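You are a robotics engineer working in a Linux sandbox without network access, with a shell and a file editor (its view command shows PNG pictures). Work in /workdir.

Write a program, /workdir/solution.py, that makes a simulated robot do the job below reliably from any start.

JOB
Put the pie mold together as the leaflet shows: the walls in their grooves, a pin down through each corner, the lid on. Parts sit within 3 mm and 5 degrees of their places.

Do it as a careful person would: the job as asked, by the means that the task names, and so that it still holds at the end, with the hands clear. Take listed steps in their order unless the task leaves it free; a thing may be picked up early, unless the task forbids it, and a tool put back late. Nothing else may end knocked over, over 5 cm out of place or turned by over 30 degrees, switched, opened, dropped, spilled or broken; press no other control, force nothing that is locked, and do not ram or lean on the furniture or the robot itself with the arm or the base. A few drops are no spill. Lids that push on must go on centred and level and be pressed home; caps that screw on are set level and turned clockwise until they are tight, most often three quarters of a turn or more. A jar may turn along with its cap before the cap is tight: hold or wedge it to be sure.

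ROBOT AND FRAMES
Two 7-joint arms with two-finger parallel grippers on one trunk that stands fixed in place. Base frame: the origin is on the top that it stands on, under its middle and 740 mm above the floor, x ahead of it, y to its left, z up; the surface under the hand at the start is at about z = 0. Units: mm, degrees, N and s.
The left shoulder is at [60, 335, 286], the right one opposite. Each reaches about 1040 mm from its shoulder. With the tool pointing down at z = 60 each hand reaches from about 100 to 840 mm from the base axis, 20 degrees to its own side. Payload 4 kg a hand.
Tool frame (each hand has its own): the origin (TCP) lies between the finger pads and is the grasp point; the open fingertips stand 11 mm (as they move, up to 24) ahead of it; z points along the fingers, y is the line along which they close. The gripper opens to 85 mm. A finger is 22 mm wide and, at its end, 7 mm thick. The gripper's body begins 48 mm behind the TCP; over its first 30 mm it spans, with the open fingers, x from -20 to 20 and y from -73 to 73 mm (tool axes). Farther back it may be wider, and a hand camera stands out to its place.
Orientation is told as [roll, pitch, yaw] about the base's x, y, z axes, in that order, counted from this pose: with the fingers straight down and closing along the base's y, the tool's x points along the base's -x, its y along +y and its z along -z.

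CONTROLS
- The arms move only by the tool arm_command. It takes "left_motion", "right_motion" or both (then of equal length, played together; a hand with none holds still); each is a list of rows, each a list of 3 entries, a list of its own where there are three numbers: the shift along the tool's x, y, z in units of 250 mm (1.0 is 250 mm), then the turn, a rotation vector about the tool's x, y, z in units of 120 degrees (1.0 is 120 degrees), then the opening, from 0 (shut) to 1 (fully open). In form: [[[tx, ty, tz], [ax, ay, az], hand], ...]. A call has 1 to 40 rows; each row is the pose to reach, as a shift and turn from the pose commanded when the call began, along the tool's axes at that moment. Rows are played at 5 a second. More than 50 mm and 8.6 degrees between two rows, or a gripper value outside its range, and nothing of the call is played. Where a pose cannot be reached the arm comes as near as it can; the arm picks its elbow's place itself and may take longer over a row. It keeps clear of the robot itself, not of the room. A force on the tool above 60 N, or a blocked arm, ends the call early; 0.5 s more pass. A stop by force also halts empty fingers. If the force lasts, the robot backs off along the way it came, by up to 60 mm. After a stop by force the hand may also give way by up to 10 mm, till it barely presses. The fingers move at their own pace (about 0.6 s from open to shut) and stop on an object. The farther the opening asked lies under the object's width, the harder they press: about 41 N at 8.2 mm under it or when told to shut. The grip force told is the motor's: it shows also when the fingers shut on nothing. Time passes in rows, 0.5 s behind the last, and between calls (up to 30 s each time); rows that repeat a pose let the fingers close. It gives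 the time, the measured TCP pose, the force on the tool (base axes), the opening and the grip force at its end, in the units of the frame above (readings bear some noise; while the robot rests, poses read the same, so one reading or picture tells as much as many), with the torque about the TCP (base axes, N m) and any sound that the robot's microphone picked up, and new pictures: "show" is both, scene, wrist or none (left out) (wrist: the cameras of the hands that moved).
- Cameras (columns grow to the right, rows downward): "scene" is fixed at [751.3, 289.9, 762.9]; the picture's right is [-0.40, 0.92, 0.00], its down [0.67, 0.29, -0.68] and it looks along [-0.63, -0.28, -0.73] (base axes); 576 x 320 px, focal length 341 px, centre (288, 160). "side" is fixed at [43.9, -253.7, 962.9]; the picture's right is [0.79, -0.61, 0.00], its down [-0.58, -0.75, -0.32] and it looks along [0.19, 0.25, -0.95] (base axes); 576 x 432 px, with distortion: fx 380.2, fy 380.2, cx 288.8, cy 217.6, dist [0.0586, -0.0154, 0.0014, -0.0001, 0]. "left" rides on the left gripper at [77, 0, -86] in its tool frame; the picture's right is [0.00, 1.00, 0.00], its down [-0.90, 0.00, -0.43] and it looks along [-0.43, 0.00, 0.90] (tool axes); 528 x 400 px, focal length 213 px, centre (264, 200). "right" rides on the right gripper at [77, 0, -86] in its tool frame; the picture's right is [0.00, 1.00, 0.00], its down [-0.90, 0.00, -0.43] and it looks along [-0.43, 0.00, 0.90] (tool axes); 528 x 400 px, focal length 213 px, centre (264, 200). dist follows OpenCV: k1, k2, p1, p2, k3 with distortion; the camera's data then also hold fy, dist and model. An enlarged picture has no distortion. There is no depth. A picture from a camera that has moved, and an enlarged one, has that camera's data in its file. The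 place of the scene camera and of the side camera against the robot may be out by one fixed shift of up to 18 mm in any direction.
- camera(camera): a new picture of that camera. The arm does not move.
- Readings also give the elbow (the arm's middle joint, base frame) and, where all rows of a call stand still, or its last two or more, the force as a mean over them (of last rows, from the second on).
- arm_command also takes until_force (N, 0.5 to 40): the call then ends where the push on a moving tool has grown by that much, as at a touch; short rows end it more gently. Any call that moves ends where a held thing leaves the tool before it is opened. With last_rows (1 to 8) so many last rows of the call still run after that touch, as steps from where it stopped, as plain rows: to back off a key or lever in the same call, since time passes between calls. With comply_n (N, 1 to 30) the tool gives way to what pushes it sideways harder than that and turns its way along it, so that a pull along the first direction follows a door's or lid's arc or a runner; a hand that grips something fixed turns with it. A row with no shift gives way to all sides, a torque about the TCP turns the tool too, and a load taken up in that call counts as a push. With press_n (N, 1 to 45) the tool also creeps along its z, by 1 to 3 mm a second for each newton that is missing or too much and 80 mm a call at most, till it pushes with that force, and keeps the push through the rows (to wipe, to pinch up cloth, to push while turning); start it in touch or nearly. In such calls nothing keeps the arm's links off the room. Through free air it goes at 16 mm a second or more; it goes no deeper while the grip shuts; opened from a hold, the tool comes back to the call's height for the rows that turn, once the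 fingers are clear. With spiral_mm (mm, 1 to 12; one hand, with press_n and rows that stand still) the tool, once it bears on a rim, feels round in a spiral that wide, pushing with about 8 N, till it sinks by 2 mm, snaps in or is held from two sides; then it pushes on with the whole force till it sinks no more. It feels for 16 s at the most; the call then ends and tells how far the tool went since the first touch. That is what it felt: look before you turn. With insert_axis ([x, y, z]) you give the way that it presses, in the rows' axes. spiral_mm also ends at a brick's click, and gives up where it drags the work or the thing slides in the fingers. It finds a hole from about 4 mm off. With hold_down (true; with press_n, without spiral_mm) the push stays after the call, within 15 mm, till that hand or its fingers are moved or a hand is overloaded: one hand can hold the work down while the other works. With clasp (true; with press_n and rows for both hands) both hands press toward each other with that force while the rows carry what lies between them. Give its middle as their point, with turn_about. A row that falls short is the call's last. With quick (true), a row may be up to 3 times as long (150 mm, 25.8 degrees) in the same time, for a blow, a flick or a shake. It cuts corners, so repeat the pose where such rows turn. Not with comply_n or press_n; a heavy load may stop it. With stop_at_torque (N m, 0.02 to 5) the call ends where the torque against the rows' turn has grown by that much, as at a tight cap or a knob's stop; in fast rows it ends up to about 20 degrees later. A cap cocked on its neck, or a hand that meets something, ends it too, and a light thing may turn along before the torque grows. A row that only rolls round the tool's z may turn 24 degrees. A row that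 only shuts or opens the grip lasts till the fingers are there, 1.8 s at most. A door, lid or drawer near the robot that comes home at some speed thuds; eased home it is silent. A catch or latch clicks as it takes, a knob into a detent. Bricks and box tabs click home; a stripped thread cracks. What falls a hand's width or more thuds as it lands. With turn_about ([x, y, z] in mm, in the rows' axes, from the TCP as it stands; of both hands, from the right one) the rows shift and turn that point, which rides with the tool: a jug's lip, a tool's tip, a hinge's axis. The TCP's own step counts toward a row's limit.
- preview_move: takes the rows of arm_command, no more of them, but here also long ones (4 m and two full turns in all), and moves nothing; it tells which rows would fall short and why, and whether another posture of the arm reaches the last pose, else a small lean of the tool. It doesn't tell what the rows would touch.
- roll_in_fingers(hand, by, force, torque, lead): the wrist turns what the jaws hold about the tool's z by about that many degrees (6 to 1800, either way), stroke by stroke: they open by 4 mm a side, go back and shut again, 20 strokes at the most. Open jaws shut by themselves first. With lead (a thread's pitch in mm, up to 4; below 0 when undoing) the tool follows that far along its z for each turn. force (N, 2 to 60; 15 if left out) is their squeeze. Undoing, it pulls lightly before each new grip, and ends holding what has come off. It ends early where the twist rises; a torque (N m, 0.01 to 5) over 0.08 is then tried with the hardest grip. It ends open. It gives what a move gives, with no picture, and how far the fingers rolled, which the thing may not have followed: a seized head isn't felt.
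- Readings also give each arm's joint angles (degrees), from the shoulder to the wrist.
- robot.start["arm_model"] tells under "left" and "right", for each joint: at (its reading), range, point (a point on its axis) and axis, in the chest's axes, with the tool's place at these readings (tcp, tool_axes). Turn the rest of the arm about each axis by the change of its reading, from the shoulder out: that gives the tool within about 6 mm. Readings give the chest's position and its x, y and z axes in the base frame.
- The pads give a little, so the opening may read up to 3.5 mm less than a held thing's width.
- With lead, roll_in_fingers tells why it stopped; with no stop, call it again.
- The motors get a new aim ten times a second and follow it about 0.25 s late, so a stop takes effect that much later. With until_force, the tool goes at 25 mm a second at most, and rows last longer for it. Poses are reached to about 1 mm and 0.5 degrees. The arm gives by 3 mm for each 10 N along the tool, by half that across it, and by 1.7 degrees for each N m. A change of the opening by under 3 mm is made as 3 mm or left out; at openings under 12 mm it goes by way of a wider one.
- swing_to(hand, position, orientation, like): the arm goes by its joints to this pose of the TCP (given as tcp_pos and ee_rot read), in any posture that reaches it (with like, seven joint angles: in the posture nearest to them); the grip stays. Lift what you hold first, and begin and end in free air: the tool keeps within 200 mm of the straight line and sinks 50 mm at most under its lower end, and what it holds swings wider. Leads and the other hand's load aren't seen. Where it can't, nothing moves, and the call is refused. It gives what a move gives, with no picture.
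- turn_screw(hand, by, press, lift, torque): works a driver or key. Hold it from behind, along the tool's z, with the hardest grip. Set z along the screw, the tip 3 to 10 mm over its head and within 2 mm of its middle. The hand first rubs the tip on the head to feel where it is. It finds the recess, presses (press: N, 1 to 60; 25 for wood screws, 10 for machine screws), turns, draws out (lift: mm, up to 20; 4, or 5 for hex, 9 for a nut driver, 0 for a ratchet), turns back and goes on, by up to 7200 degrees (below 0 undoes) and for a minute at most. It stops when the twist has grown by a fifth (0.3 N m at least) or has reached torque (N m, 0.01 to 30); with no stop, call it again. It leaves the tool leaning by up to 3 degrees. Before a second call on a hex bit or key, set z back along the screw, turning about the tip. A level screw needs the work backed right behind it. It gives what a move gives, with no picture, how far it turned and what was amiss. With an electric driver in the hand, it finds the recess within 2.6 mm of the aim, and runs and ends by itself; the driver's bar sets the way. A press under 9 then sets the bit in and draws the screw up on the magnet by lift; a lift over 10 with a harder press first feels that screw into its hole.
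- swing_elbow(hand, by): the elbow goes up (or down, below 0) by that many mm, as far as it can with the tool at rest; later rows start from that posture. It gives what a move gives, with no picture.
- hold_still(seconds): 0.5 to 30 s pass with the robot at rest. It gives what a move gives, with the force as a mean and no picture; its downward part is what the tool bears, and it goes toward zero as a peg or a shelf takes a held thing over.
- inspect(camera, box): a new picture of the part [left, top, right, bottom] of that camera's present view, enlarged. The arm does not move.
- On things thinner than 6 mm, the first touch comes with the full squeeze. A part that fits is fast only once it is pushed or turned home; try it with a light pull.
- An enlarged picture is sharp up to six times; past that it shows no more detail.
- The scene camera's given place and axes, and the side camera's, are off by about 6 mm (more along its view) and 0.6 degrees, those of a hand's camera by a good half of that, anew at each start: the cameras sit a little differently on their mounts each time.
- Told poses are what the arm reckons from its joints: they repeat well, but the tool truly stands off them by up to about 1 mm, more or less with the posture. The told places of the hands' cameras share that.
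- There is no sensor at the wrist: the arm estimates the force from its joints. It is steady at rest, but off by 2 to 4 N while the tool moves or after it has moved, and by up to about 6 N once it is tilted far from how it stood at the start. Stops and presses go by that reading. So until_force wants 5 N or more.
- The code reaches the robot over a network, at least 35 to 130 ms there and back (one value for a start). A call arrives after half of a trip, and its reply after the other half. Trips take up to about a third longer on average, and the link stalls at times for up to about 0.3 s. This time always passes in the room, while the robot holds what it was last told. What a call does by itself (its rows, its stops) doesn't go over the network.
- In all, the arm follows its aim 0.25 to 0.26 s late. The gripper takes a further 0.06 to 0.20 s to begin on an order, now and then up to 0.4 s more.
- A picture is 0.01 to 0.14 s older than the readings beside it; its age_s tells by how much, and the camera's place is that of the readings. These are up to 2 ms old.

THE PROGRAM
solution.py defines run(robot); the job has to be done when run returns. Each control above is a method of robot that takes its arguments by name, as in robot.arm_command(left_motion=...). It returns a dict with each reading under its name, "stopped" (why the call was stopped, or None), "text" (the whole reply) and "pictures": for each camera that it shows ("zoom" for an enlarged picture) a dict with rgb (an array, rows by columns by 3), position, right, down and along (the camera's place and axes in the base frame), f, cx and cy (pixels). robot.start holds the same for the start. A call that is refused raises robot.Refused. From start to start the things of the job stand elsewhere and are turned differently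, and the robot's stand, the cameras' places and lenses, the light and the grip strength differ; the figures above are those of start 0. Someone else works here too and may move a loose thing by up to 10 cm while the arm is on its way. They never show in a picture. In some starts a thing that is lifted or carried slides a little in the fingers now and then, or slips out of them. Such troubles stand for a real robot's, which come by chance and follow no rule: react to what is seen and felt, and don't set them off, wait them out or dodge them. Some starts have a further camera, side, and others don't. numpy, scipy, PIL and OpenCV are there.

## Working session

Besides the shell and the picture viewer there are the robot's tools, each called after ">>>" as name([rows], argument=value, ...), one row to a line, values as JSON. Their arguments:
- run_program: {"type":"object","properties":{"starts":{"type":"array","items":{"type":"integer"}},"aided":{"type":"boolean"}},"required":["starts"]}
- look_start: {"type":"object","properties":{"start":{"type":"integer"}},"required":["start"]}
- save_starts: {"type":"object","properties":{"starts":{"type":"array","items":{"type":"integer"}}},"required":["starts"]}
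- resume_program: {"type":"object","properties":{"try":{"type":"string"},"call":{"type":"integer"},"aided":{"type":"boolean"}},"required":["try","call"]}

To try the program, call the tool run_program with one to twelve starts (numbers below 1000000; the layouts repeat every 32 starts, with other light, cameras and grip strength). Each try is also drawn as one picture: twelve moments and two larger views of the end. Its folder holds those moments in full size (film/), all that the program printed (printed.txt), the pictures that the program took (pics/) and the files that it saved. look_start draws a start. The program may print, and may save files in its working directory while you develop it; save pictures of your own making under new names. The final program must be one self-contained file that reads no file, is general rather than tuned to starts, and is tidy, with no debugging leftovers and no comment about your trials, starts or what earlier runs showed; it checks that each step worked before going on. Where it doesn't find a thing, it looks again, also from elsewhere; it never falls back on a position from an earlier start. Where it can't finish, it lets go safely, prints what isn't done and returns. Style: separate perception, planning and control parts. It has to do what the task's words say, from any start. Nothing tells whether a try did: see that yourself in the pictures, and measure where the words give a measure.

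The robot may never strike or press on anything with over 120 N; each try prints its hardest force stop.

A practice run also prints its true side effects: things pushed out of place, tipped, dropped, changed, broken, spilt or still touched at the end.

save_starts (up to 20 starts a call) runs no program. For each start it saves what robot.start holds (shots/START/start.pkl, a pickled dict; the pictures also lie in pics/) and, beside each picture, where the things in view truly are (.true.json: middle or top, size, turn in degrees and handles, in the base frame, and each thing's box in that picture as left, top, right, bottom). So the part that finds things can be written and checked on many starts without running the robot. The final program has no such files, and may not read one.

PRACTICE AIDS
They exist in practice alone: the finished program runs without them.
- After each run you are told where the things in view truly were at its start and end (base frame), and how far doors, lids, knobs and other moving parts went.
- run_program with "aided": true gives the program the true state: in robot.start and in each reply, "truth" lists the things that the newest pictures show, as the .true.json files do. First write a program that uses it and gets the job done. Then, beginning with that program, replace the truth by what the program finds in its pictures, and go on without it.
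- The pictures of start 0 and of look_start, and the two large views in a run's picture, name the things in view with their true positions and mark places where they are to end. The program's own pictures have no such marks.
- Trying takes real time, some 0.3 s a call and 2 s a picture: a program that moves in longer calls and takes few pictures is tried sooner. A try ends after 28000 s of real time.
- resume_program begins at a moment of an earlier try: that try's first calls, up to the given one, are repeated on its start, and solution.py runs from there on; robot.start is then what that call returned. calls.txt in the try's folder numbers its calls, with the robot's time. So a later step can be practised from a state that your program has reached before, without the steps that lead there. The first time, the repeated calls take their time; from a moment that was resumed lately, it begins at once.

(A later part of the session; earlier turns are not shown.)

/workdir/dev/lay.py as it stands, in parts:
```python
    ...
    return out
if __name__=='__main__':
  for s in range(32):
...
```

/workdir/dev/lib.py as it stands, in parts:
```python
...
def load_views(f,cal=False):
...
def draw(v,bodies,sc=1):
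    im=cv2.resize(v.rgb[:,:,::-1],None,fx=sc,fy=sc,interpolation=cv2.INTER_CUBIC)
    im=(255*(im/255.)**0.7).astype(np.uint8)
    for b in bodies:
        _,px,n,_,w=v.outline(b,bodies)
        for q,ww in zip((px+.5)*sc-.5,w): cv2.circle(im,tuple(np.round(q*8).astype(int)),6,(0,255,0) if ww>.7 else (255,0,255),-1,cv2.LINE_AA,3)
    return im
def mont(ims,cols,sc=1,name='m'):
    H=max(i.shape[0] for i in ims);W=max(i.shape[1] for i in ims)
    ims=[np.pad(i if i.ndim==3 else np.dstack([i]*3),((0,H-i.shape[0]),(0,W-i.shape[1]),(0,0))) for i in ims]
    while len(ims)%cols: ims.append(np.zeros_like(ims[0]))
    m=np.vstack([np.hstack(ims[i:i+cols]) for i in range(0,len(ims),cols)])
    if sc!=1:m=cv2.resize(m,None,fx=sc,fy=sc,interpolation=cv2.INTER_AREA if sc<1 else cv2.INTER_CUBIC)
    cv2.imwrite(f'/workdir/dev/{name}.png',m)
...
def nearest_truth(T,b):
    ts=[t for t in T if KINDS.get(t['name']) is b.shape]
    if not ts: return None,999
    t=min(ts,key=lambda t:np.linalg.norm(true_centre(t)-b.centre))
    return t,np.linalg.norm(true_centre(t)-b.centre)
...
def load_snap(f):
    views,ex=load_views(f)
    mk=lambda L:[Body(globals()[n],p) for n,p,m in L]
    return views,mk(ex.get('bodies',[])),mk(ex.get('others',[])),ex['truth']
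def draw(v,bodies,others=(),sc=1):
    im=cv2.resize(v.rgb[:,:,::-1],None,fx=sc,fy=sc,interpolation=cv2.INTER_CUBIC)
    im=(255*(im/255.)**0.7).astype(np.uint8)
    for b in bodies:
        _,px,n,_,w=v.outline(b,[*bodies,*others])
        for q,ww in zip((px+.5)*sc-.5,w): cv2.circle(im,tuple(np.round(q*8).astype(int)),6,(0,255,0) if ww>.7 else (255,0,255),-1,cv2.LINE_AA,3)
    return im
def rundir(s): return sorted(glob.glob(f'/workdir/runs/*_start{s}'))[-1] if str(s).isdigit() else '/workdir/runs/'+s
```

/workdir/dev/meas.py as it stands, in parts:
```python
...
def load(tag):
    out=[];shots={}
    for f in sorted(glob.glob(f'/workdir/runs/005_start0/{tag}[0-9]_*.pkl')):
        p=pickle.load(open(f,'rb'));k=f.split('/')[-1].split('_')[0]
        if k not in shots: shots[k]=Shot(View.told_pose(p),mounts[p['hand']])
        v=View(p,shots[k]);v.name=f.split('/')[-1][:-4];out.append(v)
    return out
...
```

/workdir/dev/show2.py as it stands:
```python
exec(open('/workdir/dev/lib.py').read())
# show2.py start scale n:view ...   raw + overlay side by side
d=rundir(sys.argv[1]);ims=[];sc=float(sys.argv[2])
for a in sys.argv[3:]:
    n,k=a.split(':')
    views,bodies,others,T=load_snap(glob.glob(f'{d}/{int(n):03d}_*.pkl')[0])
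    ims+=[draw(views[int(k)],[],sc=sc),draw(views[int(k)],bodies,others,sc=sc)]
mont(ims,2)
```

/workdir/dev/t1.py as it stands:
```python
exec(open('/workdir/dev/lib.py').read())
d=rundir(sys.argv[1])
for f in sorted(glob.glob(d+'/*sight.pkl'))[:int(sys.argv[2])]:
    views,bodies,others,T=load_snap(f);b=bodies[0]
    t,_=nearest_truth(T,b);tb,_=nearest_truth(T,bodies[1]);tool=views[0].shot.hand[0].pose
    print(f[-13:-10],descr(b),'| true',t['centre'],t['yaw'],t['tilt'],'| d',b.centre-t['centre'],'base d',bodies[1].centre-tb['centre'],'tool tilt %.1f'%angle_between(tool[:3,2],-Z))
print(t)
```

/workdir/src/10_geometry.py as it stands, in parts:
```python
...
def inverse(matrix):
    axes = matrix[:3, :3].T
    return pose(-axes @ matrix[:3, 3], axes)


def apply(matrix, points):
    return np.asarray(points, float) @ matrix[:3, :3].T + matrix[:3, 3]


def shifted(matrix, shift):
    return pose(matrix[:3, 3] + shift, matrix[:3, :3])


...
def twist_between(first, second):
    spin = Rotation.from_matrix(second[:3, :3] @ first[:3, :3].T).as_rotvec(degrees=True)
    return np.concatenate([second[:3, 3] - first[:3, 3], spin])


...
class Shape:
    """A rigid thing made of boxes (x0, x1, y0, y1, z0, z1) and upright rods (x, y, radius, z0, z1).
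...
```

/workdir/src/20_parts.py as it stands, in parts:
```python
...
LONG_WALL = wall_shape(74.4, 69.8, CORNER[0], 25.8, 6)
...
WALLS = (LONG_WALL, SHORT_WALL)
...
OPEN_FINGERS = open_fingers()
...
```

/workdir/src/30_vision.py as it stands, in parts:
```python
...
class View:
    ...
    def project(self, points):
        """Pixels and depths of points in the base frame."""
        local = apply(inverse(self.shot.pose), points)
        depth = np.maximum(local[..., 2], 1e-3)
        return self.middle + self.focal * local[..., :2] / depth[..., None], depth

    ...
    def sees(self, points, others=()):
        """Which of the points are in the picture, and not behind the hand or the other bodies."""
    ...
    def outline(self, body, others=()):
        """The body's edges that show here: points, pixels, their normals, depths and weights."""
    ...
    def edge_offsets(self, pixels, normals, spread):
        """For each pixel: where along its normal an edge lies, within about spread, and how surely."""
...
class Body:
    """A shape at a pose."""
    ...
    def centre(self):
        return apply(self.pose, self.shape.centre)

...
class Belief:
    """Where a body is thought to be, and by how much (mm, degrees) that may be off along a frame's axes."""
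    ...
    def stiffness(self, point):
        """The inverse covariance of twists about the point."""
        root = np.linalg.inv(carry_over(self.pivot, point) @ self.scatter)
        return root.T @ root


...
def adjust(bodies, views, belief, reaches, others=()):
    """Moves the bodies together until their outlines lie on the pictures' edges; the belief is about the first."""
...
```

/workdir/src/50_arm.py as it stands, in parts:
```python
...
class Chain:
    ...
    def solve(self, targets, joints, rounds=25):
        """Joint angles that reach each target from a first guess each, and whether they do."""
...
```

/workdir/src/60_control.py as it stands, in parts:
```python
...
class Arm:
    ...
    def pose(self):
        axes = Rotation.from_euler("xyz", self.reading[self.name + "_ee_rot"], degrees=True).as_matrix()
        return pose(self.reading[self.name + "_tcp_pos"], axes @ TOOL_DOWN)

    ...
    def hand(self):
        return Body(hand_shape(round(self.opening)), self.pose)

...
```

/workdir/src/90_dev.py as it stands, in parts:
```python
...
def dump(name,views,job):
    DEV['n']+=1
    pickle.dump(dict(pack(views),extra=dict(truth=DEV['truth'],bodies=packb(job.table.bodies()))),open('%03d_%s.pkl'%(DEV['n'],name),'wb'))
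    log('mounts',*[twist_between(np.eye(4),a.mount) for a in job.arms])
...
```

View /workdir/dev/m.png

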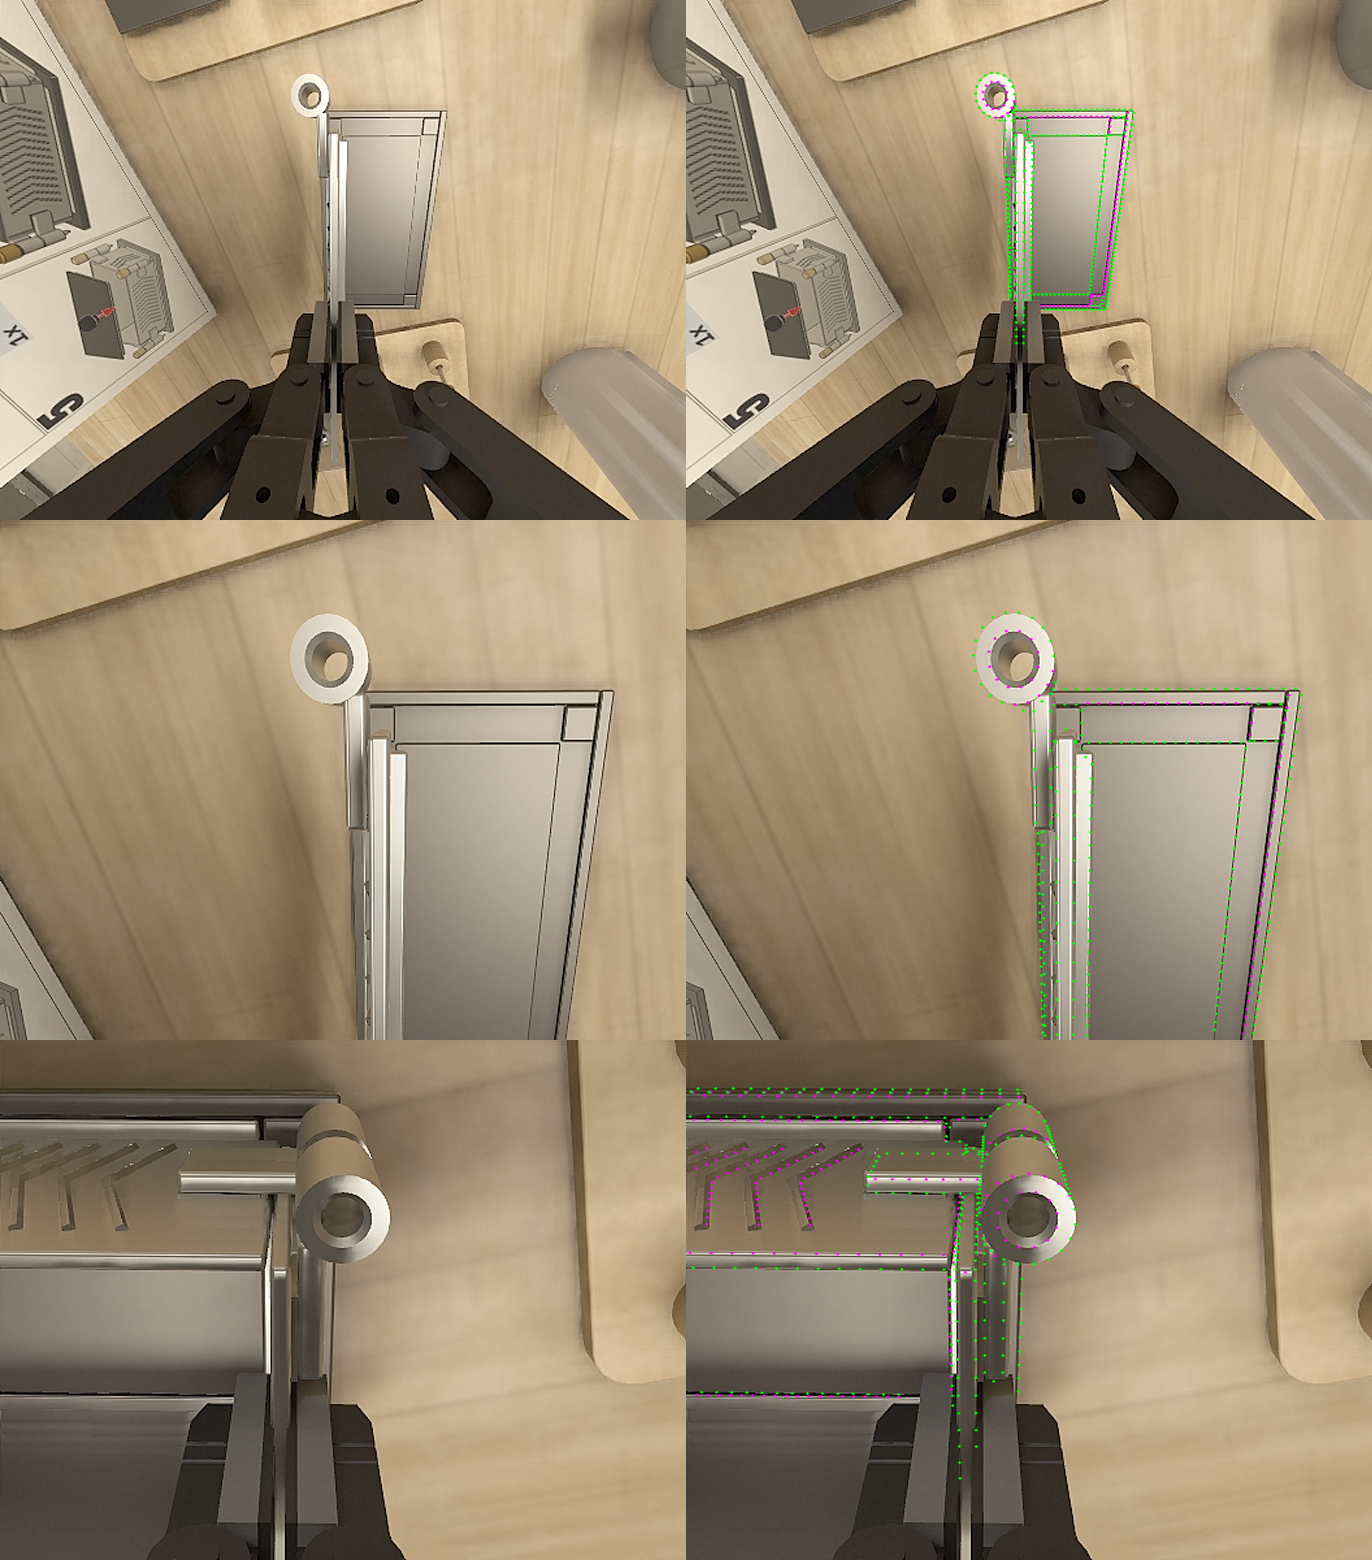

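```bash
cd /workdir && python - <<'E'
import json,glob
f=sorted(glob.glob('/workdir/shots/0/**/*.true.json',recursive=True))[0]
for t in json.load(open(f)) if isinstance(json.load(open(f)),list) else json.load(open(f)).get('things',json.load(open(f))): print(t)
E
python dev/t1.py 0 40; python dev/show2.py 0 1.3 16:0 16:1 18:1
```

```text
{'name': 'pie mold base', 'centre': [257.0, 92.0, 4.0], 'size': [175.0, 95.0, 8.0], 'yaw': -104.0, 'tilt': 0, 'foot_top_z': [0.0, 8.0], 'box': [159, 0, 288, 74]}
{'name': 'long mold wall', 'centre': [295.0, 304.0, 41.0], 'size': [181.0, 20.0, 66.0], 'yaw': 0.0, 'tilt': 0, 'foot_top_z': [8.0, 74.0], 'box': [352, 0, 397, 119]}
{'name': 'short mold wall', 'centre': [264.0, -289.0, 33.0], 'size': [101.0, 20.0, 66.0], 'yaw': 20.0, 'tilt': 0, 'foot_top_z': [0.0, 66.0]}
{'name': 'long mold wall', 'centre': [298.0, 438.0, 33.0], 'size': [181.0, 20.0, 66.0], 'yaw': -173.0, 'tilt': 0, 'foot_top_z': [0.0, 66.0], 'box': [430, 0, 495, 121]}
{'name': 'short mold wall', 'centre': [131.0, -201.0, 33.0], 'size': [101.0, 20.0, 66.0], 'yaw': 62.0, 'tilt': 0, 'foot_top_z': [0.0, 66.0]}
{'name': 'corner pin', 'centre': [226.0, 241.0, 42.0], 'size': [14.0, 14.0, 68.0], 'yaw': -90.0, 'tilt': 2, 'foot_top_z': [8.0, 76.0]}
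{'name': 'corner pin', 'centre': [291.0, 241.0, 42.0], 'size': [14.0, 14.0, 68.0], 'yaw': -90.0, 'tilt': 2, 'foot_top_z': [8.0, 76.0], 'box': [323, 32, 340, 48]}
{'name': 'corner pin', 'centre': [211.0, -79.0, 42.0], 'size': [14.0, 14.0, 68.0], 'yaw': -90.0, 'tilt': 2, 'foot_top_z': [8.0, 76.0]}
{'name': 'corner pin', 'centre': [276.0, -79.0, 42.0], 'size': [14.0, 14.0, 68.0], 'yaw': -90.0, 'tilt': 2, 'foot_top_z': [8.0, 76.0], 'box': [67, 17, 97, 34]}
{'name': 'pie mold lid', 'centre': [357.0, -155.0, 24.0], 'size': [156.0, 76.0, 32.0], 'yaw': -90.0, 'tilt': 0, 'foot_top_z': [8.0, 40.0], 'box': [14, 70, 128, 122]}
{'name': 'leaflet', 'centre': [540.0, -57.0, 133.0], 'size': [420.0, 193.0, 265.0], 'yaw': -87.0, 'tilt': 0, 'foot_top_z': [0.0, 265.0], 'box': [0, 143, 266, 345]}
{'name': 'mold parts board', 'centre': [295.0, -150.0, 17.0], 'size': [200.0, 210.0, 34.0], 'yaw': -90.0, 'tilt': 0, 'foot_top_z': [0.0, 34.0], 'box': [0, 0, 147, 125]}
{'name': 'mold parts board', 'centre': [295.0, 310.0, 17.0], 'size': [200.0, 210.0, 34.0], 'yaw': -90.0, 'tilt': 0, 'foot_top_z': [0.0, 34.0], 'box': [296, 0, 447, 126]}
{'name': 'sweet bun', 'centre': [857.0, 109.0, 286.0], 'corners': [[892.0, 90.0, 290.0], [876.0, 139.0, 293.0], [825.0, 132.0, 294.0], [839.0, 75.0, 286.0]], 'top_z': 307.0}
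004 long c=[293.3  80.6 134.2] yaw=-104.2 tilt=1.3 | true [294.0, 82.0, 129.0] 76.0 0 | d [-0.72 -1.44  5.21] base d [-1.48 -2.26  0.41] tool tilt 0.3
005 long c=[294.7  80.4  46. ] yaw=-103.9 tilt=0.6 | true [295.0, 82.0, 42.0] 76.0 1 | d [-0.32 -1.62  4.02] base d [-0.43 -1.74  0.22] tool tilt 1.5
006 long c=[294.9  81.2 132.6] yaw=-103.7 tilt=0.6 | true [295.0, 82.0, 129.0] 76.0 1 | d [-0.14 -0.85  3.58] base d [-1.43 -2.21  0.18] tool tilt 2.2
007 long c=[293.9  82.1  45.1] yaw=-103.3 tilt=0.7 | true [294.0, 83.0, 37.0] 77.0 0 | d [-0.12 -0.86  8.12] base d [-1.12 -1.85  0.18] tool tilt 2.9
008 long c=[292.7  81.6 132.8] yaw=-103.4 tilt=1.0 | true [293.0, 83.0, 125.0] 77.0 1 | d [-0.26 -1.37  7.81] base d [-1.3  -2.23 -0.23] tool tilt 3.5
009 long c=[292.1  80.6  47.9] yaw=-103.1 tilt=1.1 | true [292.0, 82.0, 40.0] 77.0 2 | d [ 0.08 -1.4   7.9 ] base d [-0.61 -1.03 -0.15] tool tilt 4.8
013 long c=[212.9 100.2 132.4] yaw=76.7 tilt=0.5 | true [214.0, 102.0, 134.0] -103.0 0 | d [-1.06 -1.81 -1.59] base d [-0.69 -1.23  0.07] tool tilt 20.2
014 long c=[212.2 102.2  46.4] yaw=76.6 tilt=0.4 | true [213.0, 104.0, 48.0] -103.0 0 | d [-0.77 -1.79 -1.59] base d [-0.3  -1.47  0.08] tool tilt 20.4
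018 short c=[236.8   9.4 132.4] yaw=167.6 tilt=0.5 | true [235.0, 12.0, 131.0] -13.0 1 | d [ 1.83 -2.57  1.44] base d [-0.01 -1.94 -0.56] tool tilt 1.0
019 short c=[235.4  11.6  83. ] yaw=167.1 tilt=0.9 | true [234.0, 14.0, 81.0] -14.0 1 | d [ 1.42 -2.41  2.05] base d [ 0.66 -2.4  -0.27] tool tilt 1.5
020 short c=[236.2  14.4  44.4] yaw=167.3 tilt=0.8 | true [235.0, 17.0, 42.0] -13.0 1 | d [ 1.23 -2.56  2.4 ] base d [ 0.47 -1.97 -0.3 ] tool tilt 1.3
021 short c=[235.9  12.3 132.6] yaw=167.0 tilt=0.4 | true [234.0, 15.0, 131.0] -14.0 0 | d [ 1.89 -2.72  1.55] base d [-0.14 -2.44 -0.06] tool tilt 1.0
022 short c=[235.7  12.9  85.1] yaw=166.9 tilt=0.6 | true [234.0, 15.0, 83.0] -14.0 1 | d [ 1.65 -2.11  2.09] base d [-0.   -2.42 -0.64] tool tilt 1.3
023 short c=[235.1  14.7  43.3] yaw=167.4 tilt=1.8 | true [233.0, 17.0, 37.0] -14.0 0 | d [ 2.11 -2.34  6.35] base d [ 1.27 -1.21 -0.2 ] tool tilt 1.3
024 short c=[235.1  14.3 132.1] yaw=166.3 tilt=1.0 | true [234.0, 17.0, 127.0] -15.0 1 | d [ 1.1  -2.7   5.05] base d [ 0.34 -2.03 -0.26] tool tilt 0.9
025 short c=[233.8  14.3  84.7] yaw=165.6 tilt=1.2 | true [233.0, 17.0, 80.0] -15.0 1 | d [ 0.85 -2.67  4.65] base d [ 0.28 -1.86 -0.26] tool tilt 0.8
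026 short c=[234.9  16.3  44.3] yaw=166.1 tilt=0.6 | true [234.0, 19.0, 40.0] -15.0 1 | d [ 0.87 -2.65  4.32] base d [ 0.39 -1.4  -0.39] tool tilt 1.4
029 short c=[235.   18.4 132.5] yaw=166.2 tilt=0.6 | true [234.0, 21.0, 125.0] -15.0 3 | d [ 0.97 -2.58  7.51] base d [ 0.86 -1.92 -0.06] tool tilt 1.5
030 short c=[235.   16.   84.5] yaw=165.8 tilt=0.6 | true [234.0, 18.0, 78.0] -15.0 3 | d [ 1.02 -2.03  6.51] base d [ 1.02 -1.68 -0.42] tool tilt 1.2
031 short c=[234.9  18.5  45.5] yaw=165.4 tilt=0.2 | true [235.0, 20.0, 39.0] -15.0 4 | d [-0.14 -1.49  6.51] base d [ 0.76 -1.37 -0.42] tool tilt 1.2
032 short c=[236.2  16.4 132.6] yaw=166.3 tilt=0.5 | true [236.0, 18.0, 127.0] -15.0 4 | d [ 0.24 -1.59  5.59] base d [-1.87 -0.08 -3.77] tool tilt 0.4
033 short c=[233.6  17.9  80.3] yaw=165.9 tilt=0.3 | true [233.0, 20.0, 75.0] -15.0 3 | d [ 0.57 -2.07  5.33] base d [-2.37  0.91 -4.17] tool tilt 1.2
034 short c=[232.9  19.9  40.4] yaw=165.9 tilt=1.0 | true [231.0, 22.0, 37.0] -15.0 0 | d [ 1.9  -2.12  3.44] base d [-1.92 -0.55 -1.79] tool tilt 1.2
035 short c=[231.3  17.9 129.8] yaw=166.9 tilt=0.8 | true [229.0, 20.0, 127.0] -14.0 1 | d [ 2.26 -2.15  2.76] base d [ 0.55 -1.98 -0.5 ] tool tilt 1.2
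036 short c=[232.7  19.6  84.4] yaw=165.4 tilt=0.3 | true [231.0, 22.0, 82.0] -15.0 1 | d [ 1.73 -2.37  2.38] base d [ 0.2  -1.53 -0.55] tool tilt 0.8
037 short c=[233.   21.   44.5] yaw=166.4 tilt=0.8 | true [232.0, 23.0, 42.0] -14.0 0 | d [ 1.05 -2.    2.52] base d [-0.19 -1.3  -0.58] tool tilt 0.6
{'name': 'short mold wall', 'centre': [232.0, 23.0, 42.0], 'size': [101.0, 20.0, 66.0], 'yaw': -14.0, 'tilt': 0, 'foot_top_z': [9.0, 76.0]}
```

View /workdir/dev/m.png

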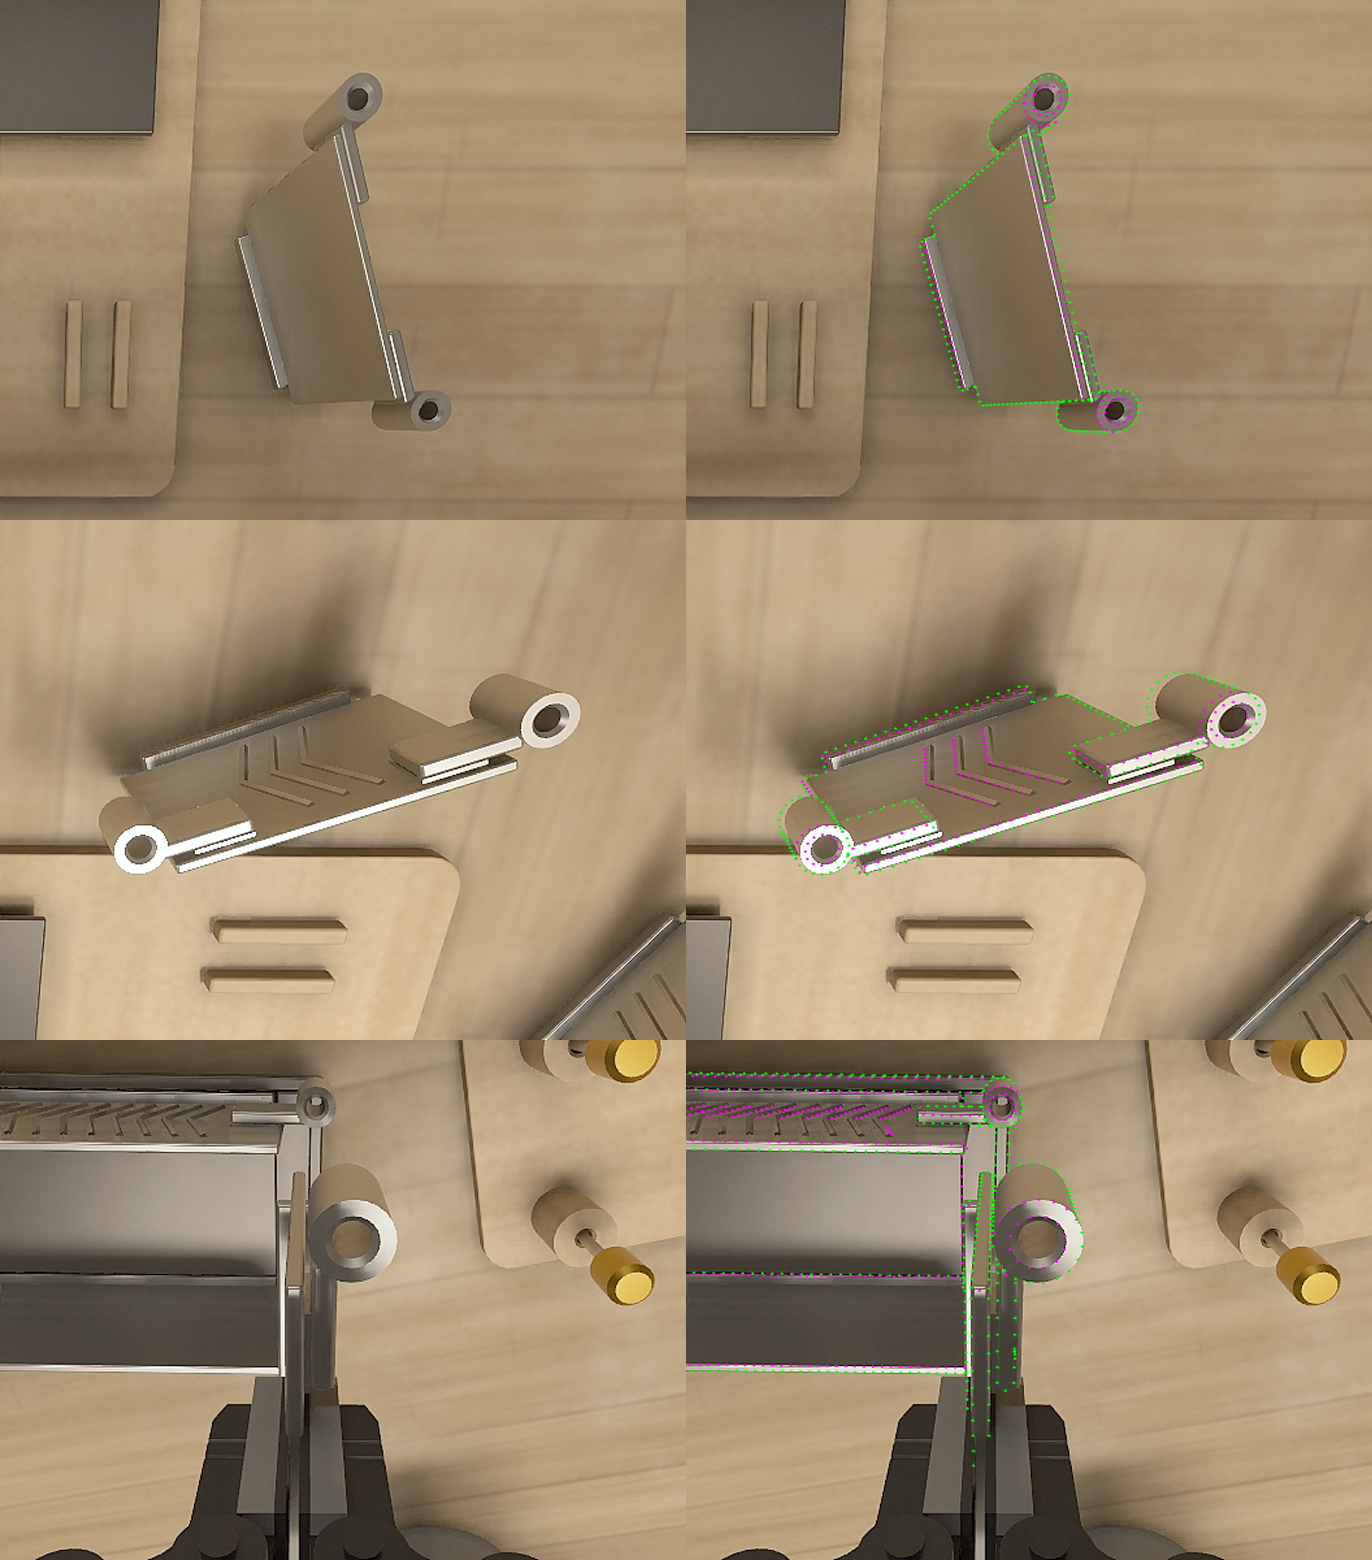

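```bash
cd /workdir && cat > dev/p1.py <<'E'
exec(open('/workdir/dev/lib.py').read())
# joint fit of wall dimensions
P0=dict(fw=5.7,fh=3.8,footL=69.8,footS=29.6,pt=1.25,plateL=74.4,plateS=37.6,leaf_in=25.4,ly0=2.5,ly1=5.1,lz0=1.9,lz1=1.6,
        kxL=84.25,kxS=44.25,ky=7.9,kr=6.1,loL=25.8,hiL=45.1,loS=45.7,hiS=65.0,cr=3.7,hr=2.6,hd=1.0,bevel=0.4,cx0=-3,cx1=4.5,cz=34,cz0=11,cz1=57.5,cy=1.6)
def mk(P,k):
    foot,plate,kx,lo,hi=(P[n+k] for n in('foot','plate','kx','lo','hi'))
    boxes=[(-foot,foot,-P['fw'],P['fw'],0,P['fh']),(-plate,plate,-P['pt'],P['pt'],P['fh'],66)]
    rods,circles,strokes=[],[],[]
    for e in(-1,1):
        boxes.append((e*(kx-P['leaf_in']),e*(kx-5.5),P['ly0'],P['ly1'],lo+P['lz0'],hi-P['lz1']))
        rods.append((e*kx,P['ky'],P['kr'],lo,hi))
        circles+=[(e*kx,P['ky'],P['cr'],hi,1)]
    n=6 if k=='L' else 1
    for x in 8.0*np.arange(-n,n+1):
        strokes+=[((x+P['cx0'],P['cy'],P['cz']),(x+P['cx1'],P['cy'],z),Y) for z in(P['cz0'],P['cz1'])]
    return Shape(boxes,rods,circles,strokes,bevel=P['bevel'],spacing=1.5)
def collect(dirs):
    items=[]
    for d in dirs:
        for f in sorted(glob.glob(d+'/*.pkl')):
            kind=f[:-4].split('_')[-1]
            if kind not in('refresh','hover','sight','inspect'):continue
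            if d.endswith('013_start0') and int(os.path.basename(f)[:3])>27: continue
            views,bodies,others,T=load_snap(f)
            for sh in dict.fromkeys(v.shot for v in views):
                vs=[v for v in views if v.shot is sh]
                for b in (bodies[:1] if kind=='sight' else bodies):
                    if b.shape not in WALLS: continue
                    t,_=nearest_truth(T,b)
                    p=b.pose.copy()
                    if kind=='sight':
                        vs=vs[-1:]
                        p=shifted(p,(t['centre'][2]-b.centre[2])*Z)
                    items.append(dict(f=os.path.basename(f),kind=kind,views=vs,k='L' if b.shape is LONG_WALL else 'S',pose=p,p0=p.copy(),t=t,
                        others=[o for o in bodies+others if o is not b]))
    return items
if __name__=='__main__':
    items=collect(['/workdir/runs/'+a for a in sys.argv[1:]]);print(len(items))
    P=dict(P0);names=list(P)
    for it,reach in enumerate([1,.8,.6,.5,.4,.35,.3,.3,.25,.25,.25,.25]):
        S={k:mk(P,k) for k in'LS'};dS={k:[mk({**P,n:P[n]+1e-3},k) for n in names] for k in'LS'}
        H=np.eye(len(P))/0.5**2;g=np.array([(P0[n]-P[n])/0.5**2 for n in names]);rs=[]
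        for I in items:
            b=Body(S[I['k']],I['pose']);ins=I['kind']=='sight'
            bel=Belief(I['p0'],(3,3,0.7 if ins else 5,1.0,1.0,1.5),pose(apply(I['p0'],[0,0,40])))
            adjust([b],I['views'],bel,[reach]*3,I['others']);I['pose']=b.pose
            piv=b.pose[:3,3];A=np.zeros((6+len(P),)*2);v6=np.zeros(6+len(P));A[:6,:6]=bel.stiffness(piv);v6[:6]=A[:6,:6]@twist_between(b.pose,I['p0'])
            for v in I['views']:
                eye=apply(inverse(b.pose),v.eye);lp=b.shape.outline(eye)[0]
                keep=v.sees(apply(b.pose,lp),I['others'])
                pts,px,nm,dep,w=v.outline(b,I['others'])
                if len(pts)<10: continue
                sc=v.focal/dep;spread=np.maximum(reach*sc,.9);off,sure=v.edge_offsets(px,nm,spread)
                slope=-(nm*(px-v.middle)).sum(1,keepdims=True)/v.focal
                push=sc[:,None]*np.hstack([nm,slope])@v.shot.pose[:3,:3].T
                cols=[]
                for s in dS[I['k']]:
                    q=s.outline(eye)[0]
                    if len(q)!=len(lp): cols.append(np.zeros(len(pts)));continue
                    dq=((q-lp)[keep]/1e-3);dq[np.abs(dq).max(1)>5]=0
                    cols.append(((dq@b.pose[:3,:3].T)*push).sum(1))
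                J=np.hstack([push,np.cross(pts-piv,push)*np.pi/180,np.array(cols).T])
                tr=w*sure/(0.5**2+(0.2*sc)**2)/4
                A+=(J.T*tr)@J;v6+=J.T@(tr*off);rs.append(np.average(sure,weights=w))
            K=np.linalg.inv(A[:6,:6]);H+=A[6:,6:]-A[6:,:6]@K@A[:6,6:];g+=v6[6:]-A[6:,:6]@K@v6[:6]
        d=np.linalg.solve(H,g)
        for n,x in zip(names,d):P[n]+=1.3*x
        print(it,np.mean(rs).round(3),flush=True)
    sd=np.sqrt(np.diag(np.linalg.inv(H)))
    print(' '.join('%s %.2f(%.2f)'%(n,P[n],s) for n,s in zip(names,sd)))
    pickle.dump(P,open('/workdir/dev/P.pkl','wb'))
    for I in items:
        if I['kind']=='sight':
            b=Body(S[I['k']],I['pose']);tool=I['views'][0].shot.hand[0].pose;loc=inverse(tool)@b.pose
            print(I['f'],I['k'],b.centre-I['t']['centre'],'lean %.1f t%d'%(b.lean,I['t']['tilt']),'y at pads %.2f roll %.2f yaw %.2f'%(apply(loc,[0,0,55])[1],np.degrees(loc[1,2]),np.degrees(loc[1,0])))
E
time python dev/p1.py 013_start0
```

```text
36
0 0.88
1 0.868
2 0.838
3 0.827
4 0.805
5 0.801
6 0.789
7 0.792
8 0.778
9 0.78
10 0.783
11 0.784
fw 5.11(0.02) fh 3.37(0.11) footL 70.16(0.09) footS 30.05(0.14) pt 1.34(0.01) plateL 74.76(0.07) plateS 37.89(0.11) leaf_in 25.94(0.06) ly0 2.88(0.03) ly1 6.01(0.03) lz0 1.94(0.14) lz1 2.26(0.09) kxL 84.98(0.08) kxS 44.60(0.11) ky 8.00(0.02) kr 5.97(0.01) loL 25.88(0.10) hiL 46.02(0.06) loS 46.93(0.14) hiS 66.35(0.11) cr 3.70(0.02) hr 2.60(0.50) hd 1.00(0.50) bevel 0.63(0.06) cx0 -3.50(0.06) cx1 4.70(0.14) cz 35.26(0.18) cz0 11.93(0.39) cz1 58.37(0.39) cy 2.43(0.06)
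004_sight.pkl L [-0.96 -1.03  0.28] lean 0.4 t0 y at pads 0.39 roll 0.25 yaw -0.18
005_sight.pkl L [-0.52 -1.23  0.26] lean 0.5 t1 y at pads 0.30 roll 0.43 yaw -0.05
006_sight.pkl L [-0.42 -0.38  0.15] lean 0.8 t1 y at pads 0.59 roll 0.20 yaw -0.12
007_sight.pkl L [-0.31 -0.78  0.31] lean 0.2 t0 y at pads 0.30 roll 0.90 yaw -0.18
008_sight.pkl L [-0.77 -1.1   0.08] lean 1.3 t1 y at pads 0.45 roll 0.34 yaw -0.11
009_sight.pkl L [-0.15 -1.34  0.13] lean 2.5 t2 y at pads -0.14 roll -1.28 yaw 0.14
013_sight.pkl L [-1.48 -1.33 -0.02] lean 0.2 t0 y at pads 0.52 roll -0.18 yaw 0.21
014_sight.pkl L [-1.31 -1.37 -0.06] lean 0.2 t0 y at pads 0.67 roll -0.24 yaw 0.21
018_sight.pkl S [ 1.37 -2.45  0.3 ] lean 0.5 t1 y at pads 1.70 roll -0.13 yaw 0.21
019_sight.pkl S [ 0.81 -2.15  0.03] lean 1.0 t1 y at pads 1.73 roll -0.20 yaw 0.25
020_sight.pkl S [ 0.56 -2.25  0.25] lean 0.8 t1 y at pads 1.70 roll -0.31 yaw -0.01
021_sight.pkl S [ 1.47 -2.52  0.11] lean 0.4 t0 y at pads 1.61 roll -0.23 yaw 0.29
022_sight.pkl S [ 1.02 -1.94  0.29] lean 0.7 t1 y at pads 1.67 roll -0.20 yaw 0.23
023_sight.pkl S [ 0.83 -2.2   0.42] lean 1.2 t0 y at pads 1.91 roll -1.33 yaw 0.29
024_sight.pkl S [ 0.31 -2.09  0.26] lean 0.6 t1 y at pads 1.39 roll -0.39 yaw 0.08
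025_sight.pkl S [ 0.36 -2.22  0.35] lean 0.3 t1 y at pads 1.60 roll -0.33 yaw -0.01
026_sight.pkl S [ 0.43 -2.79  0.47] lean 0.7 t1 y at pads 1.89 roll -1.29 yaw 0.36
real	0m33.306s
user	0m32.958s
sys	0m0.128s
```

```bash
cd /workdir && cat > dev/p2.py <<'E'
exec(open('/workdir/dev/lib.py').read())
import importlib.util
src=open('/workdir/dev/p1.py').read().split("if __name__")[0].split('\n',1)[1];exec(src)
P=pickle.load(open('/workdir/dev/P.pkl','rb'))
items=[I for I in collect(['/workdir/runs/013_start0']) if I['f'][:3] in sys.argv[1:]]
ims=[]
for I in items:
    b=Body(mk(P,I['k']),I['pose']);v=I['views'][0]
    adjust([b],I['views'],Belief(I['p0'],(3,3,0.7,1.0,1.0,1.5),pose(apply(I['p0'],[0,0,40]))),[1,.8,.6,.4,.3,.3,.3],I['others'])
    im=draw(v,[b],I['others'],sc=2.6);raw=draw(v,[],sc=2.6);tool=v.shot.hand[0].pose
    for y in(-1.25,1.25):
        q=(v.project(apply(tool,[[11,y,z] for z in np.arange(-12,24.5,2)]))[0]+.5)*2.6-.5
        for p in q: cv2.circle(im,tuple(p.round().astype(int)),2,(0,0,255),-1)
    c=int((v.project(apply(tool,[30,0,0]))[0][0])*2.6)
    ims+=[raw[:,max(c-150,0):c+200],im[:,max(c-150,0):c+200]]
mont(ims,4)
E
python dev/p2.py 018 005
```

```text
(no output)
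```

View /workdir/dev/m.png

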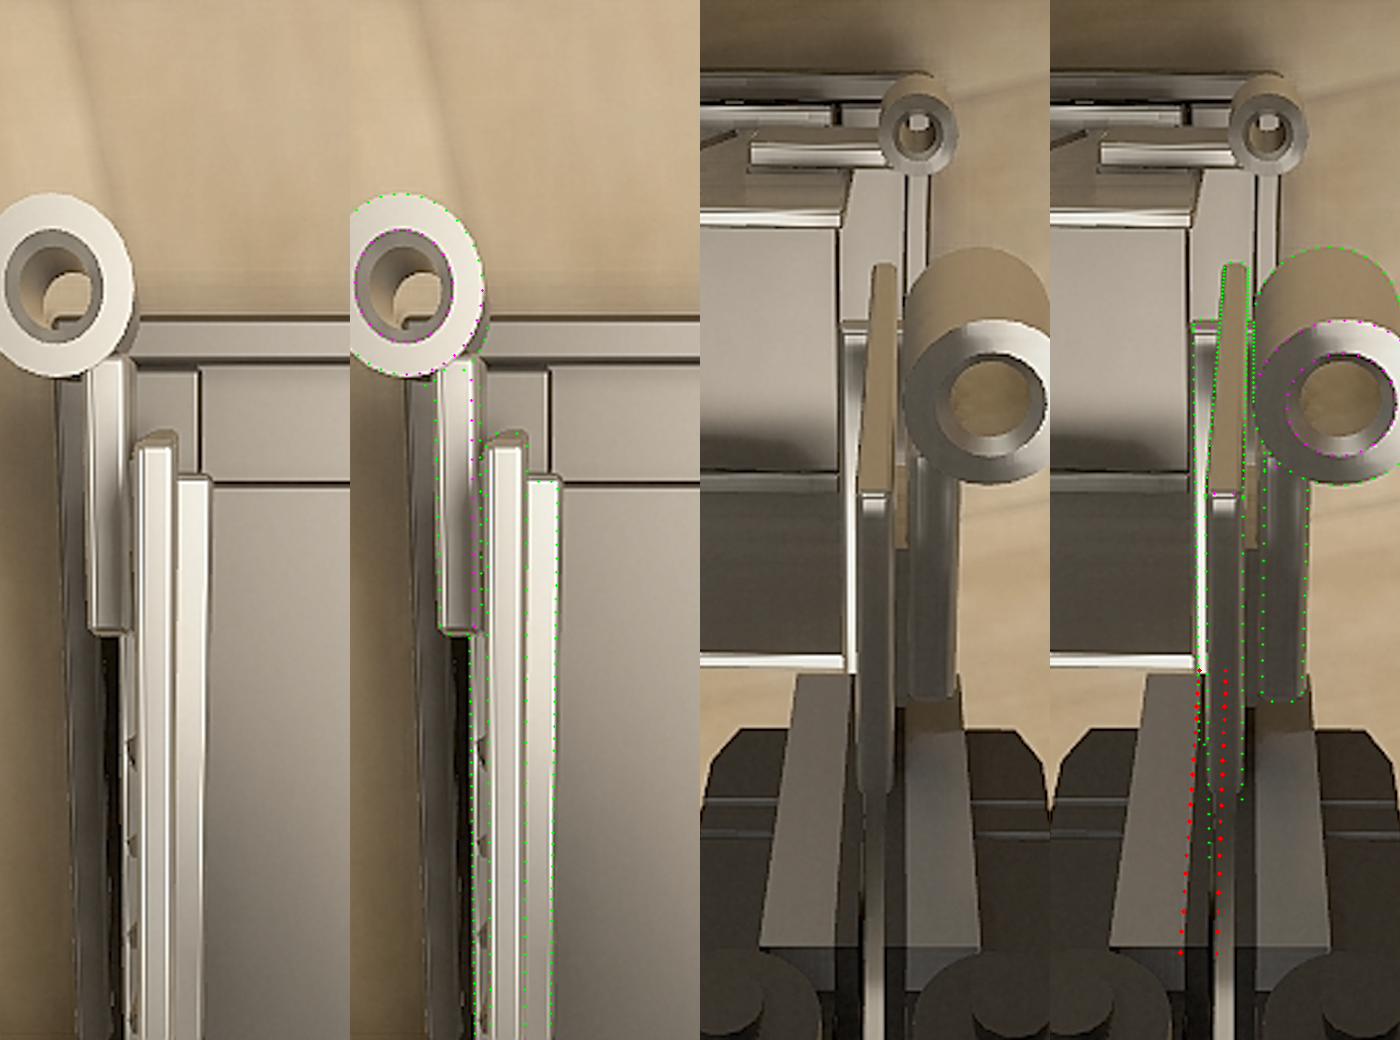

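```bash
cd /workdir && grep -E "grip|fit |final|mounts" runs/013_start0/log.txt | cut -c1-150; cat > dev/p3.py <<'E'
exec(open('/workdir/dev/lib.py').read())
d=rundir(0);ims=[]
for n,k in ((1,2),(1,14),(17,0),(18,0),(13,0),(4,0)):
    views,ex=load_views(glob.glob(f'{d}/{n:03d}_*.pkl')[0]);v=views[k];tool=v.shot.hand[0].pose
    im=draw(v,[],sc=1)
    print(n,twist_between(np.eye(4),inverse(tool)@v.shot.pose)[:3],v.focal)
    for pts in ([[11,0,z] for z in np.arange(-60,24.5,3)],OPEN_FINGERS.skeleton[::2]):
        for p in v.project(apply(tool,pts))[0]: cv2.circle(im,tuple((p*8).round().astype(int)),5,(0,0,255),-1,cv2.LINE_AA,3)
    ims.append(im[150:])
mont(ims,2,1.3)
E
python dev/p3.py
```

```text
  57  24 mounts [ 1.48  2.99 -3.81 -0.    0.09  0.35] [ 2.44 -2.19  7.12  0.06 -0.22 -0.36]
  57  25 fit long 0.60 [297.4 434.9  33.7] yaw=6.6 lean=1.3 <[-0.6 -3.1  0.7] -0 t0> left 2.4
  70  26   final long 0.59 [299.9 436.4  31.8] yaw=6.7 lean=0.0 <[ 1.9 -1.6 -1.2] -0 t0>
  78  26   grip left 2.9 [0.  0.4 0. ]
 177  30   misfit long 0.68 [291.9  82.3  36.3] yaw=-103.3 lean=0.4 <[-0.1 -2.7 -0.7] -0 t0> [0.2 0.4 0.7]
 177  31 fit long 0.53 [293.  302.1  42.8] yaw=-179.7 lean=0.7 <[-2.  -1.9  1.8] 0 t0> left 3.0
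 191  32   final long 0.60 [295.6 302.5  39.8] yaw=-180.0 lean=0.3 <[ 0.6 -1.5 -1.2] 0 t0>
 199  32   grip left 2.9 [-0.1  1.1  0.5]
 238  35   misfit long 0.66 [293.1  83.5  36.1] yaw=-103.2 lean=0.4 <[ 0.1 -2.5 -0.9] -0 t0> [ 0.3 -0.1  0.7]
 238  35   misfit long 0.72 [214.  101.3  36.9] yaw=77.1 lean=1.0 <[ 1.  -2.7 -0.1] 0 t0> [0.2 0.1 0.7]
 238  35 fit short 0.52 [ 262.4 -288.7   33.9] yaw=-159.8 lean=1.1 <[-1.6  0.3  0.9] 0 t0> left 1.9
 251  37   final short 0.64 [ 265.6 -290.9   34.1] yaw=-159.7 lean=0.4 <[ 1.6 -1.9  1.1] 0 t0>
 259  37   grip left 2.9 [-0.2 -0.2  0.1]
 447  51   misfit long 0.64 [292.4  89.4  36.6] yaw=-103.9 lean=0.2 <[-0.6  0.4 -0.4] 0 t0> [0.7 0.3 0.6]
 447  51   misfit long 0.65 [213.3 109.   37.6] yaw=76.0 lean=0.9 <[-0.7 -0.   0.6] -0 t0> [0.5 0.4 0.6]
 447  61 mounts [ 1.48  2.99 -3.81 -0.    0.09  0.35] [ 2.44 -2.19  7.12  0.06 -0.22 -0.36]
 639  74   misfit long 0.65 [210.9 111.3  35.9] yaw=75.0 lean=0.8 <[-1.1 -0.7 -1.1] 0 t0> [0.3 0.3 0.6]
 639  74   misfit long 0.11 [288.9  88.   33. ] yaw=-103.9 lean=1.5 <[-9.1 -0.  -4. ] 0 t8> [ 2.7 -2.1  0.1]
 639  91 mounts [ 1.48  2.99 -3.81 -0.    0.09  0.35] [ 2.44 -2.19  7.12  0.06 -0.22 -0.36]
 713 108   misfit long 0.66 [210.8 111.   37.1] yaw=75.1 lean=0.5 <[-1.2 -1.   0.1] 0 t0> [0.2 0.4 0.7]
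 713 129 mounts [ 1.48  2.99 -3.81 -0.    0.09  0.35] [ 2.44 -2.19  7.12  0.06 -0.22 -0.36]
 773 135   misfit long 0.72 [211.1 111.4  36.8] yaw=75.3 lean=0.2 <[-0.9 -0.6 -0.2] 0 t0> [0.4 0.4 0.7]
 773 153 mounts [ 1.48  2.99 -3.81 -0.    0.09  0.35] [ 2.44 -2.19  7.12  0.06 -0.22 -0.36]
1 [ 76.44   1.68 -90.16] 213.1
1 [ 76.25   1.69 -78.65] 213.1
17 [ 76.09   3.51 -78.71] 556.9
18 [ 76.39   3.06 -78.5 ] 354.9
13 [ 76.36   1.83 -78.89] 250.6
4 [ 76.21   1.7  -78.53] 223.1
```

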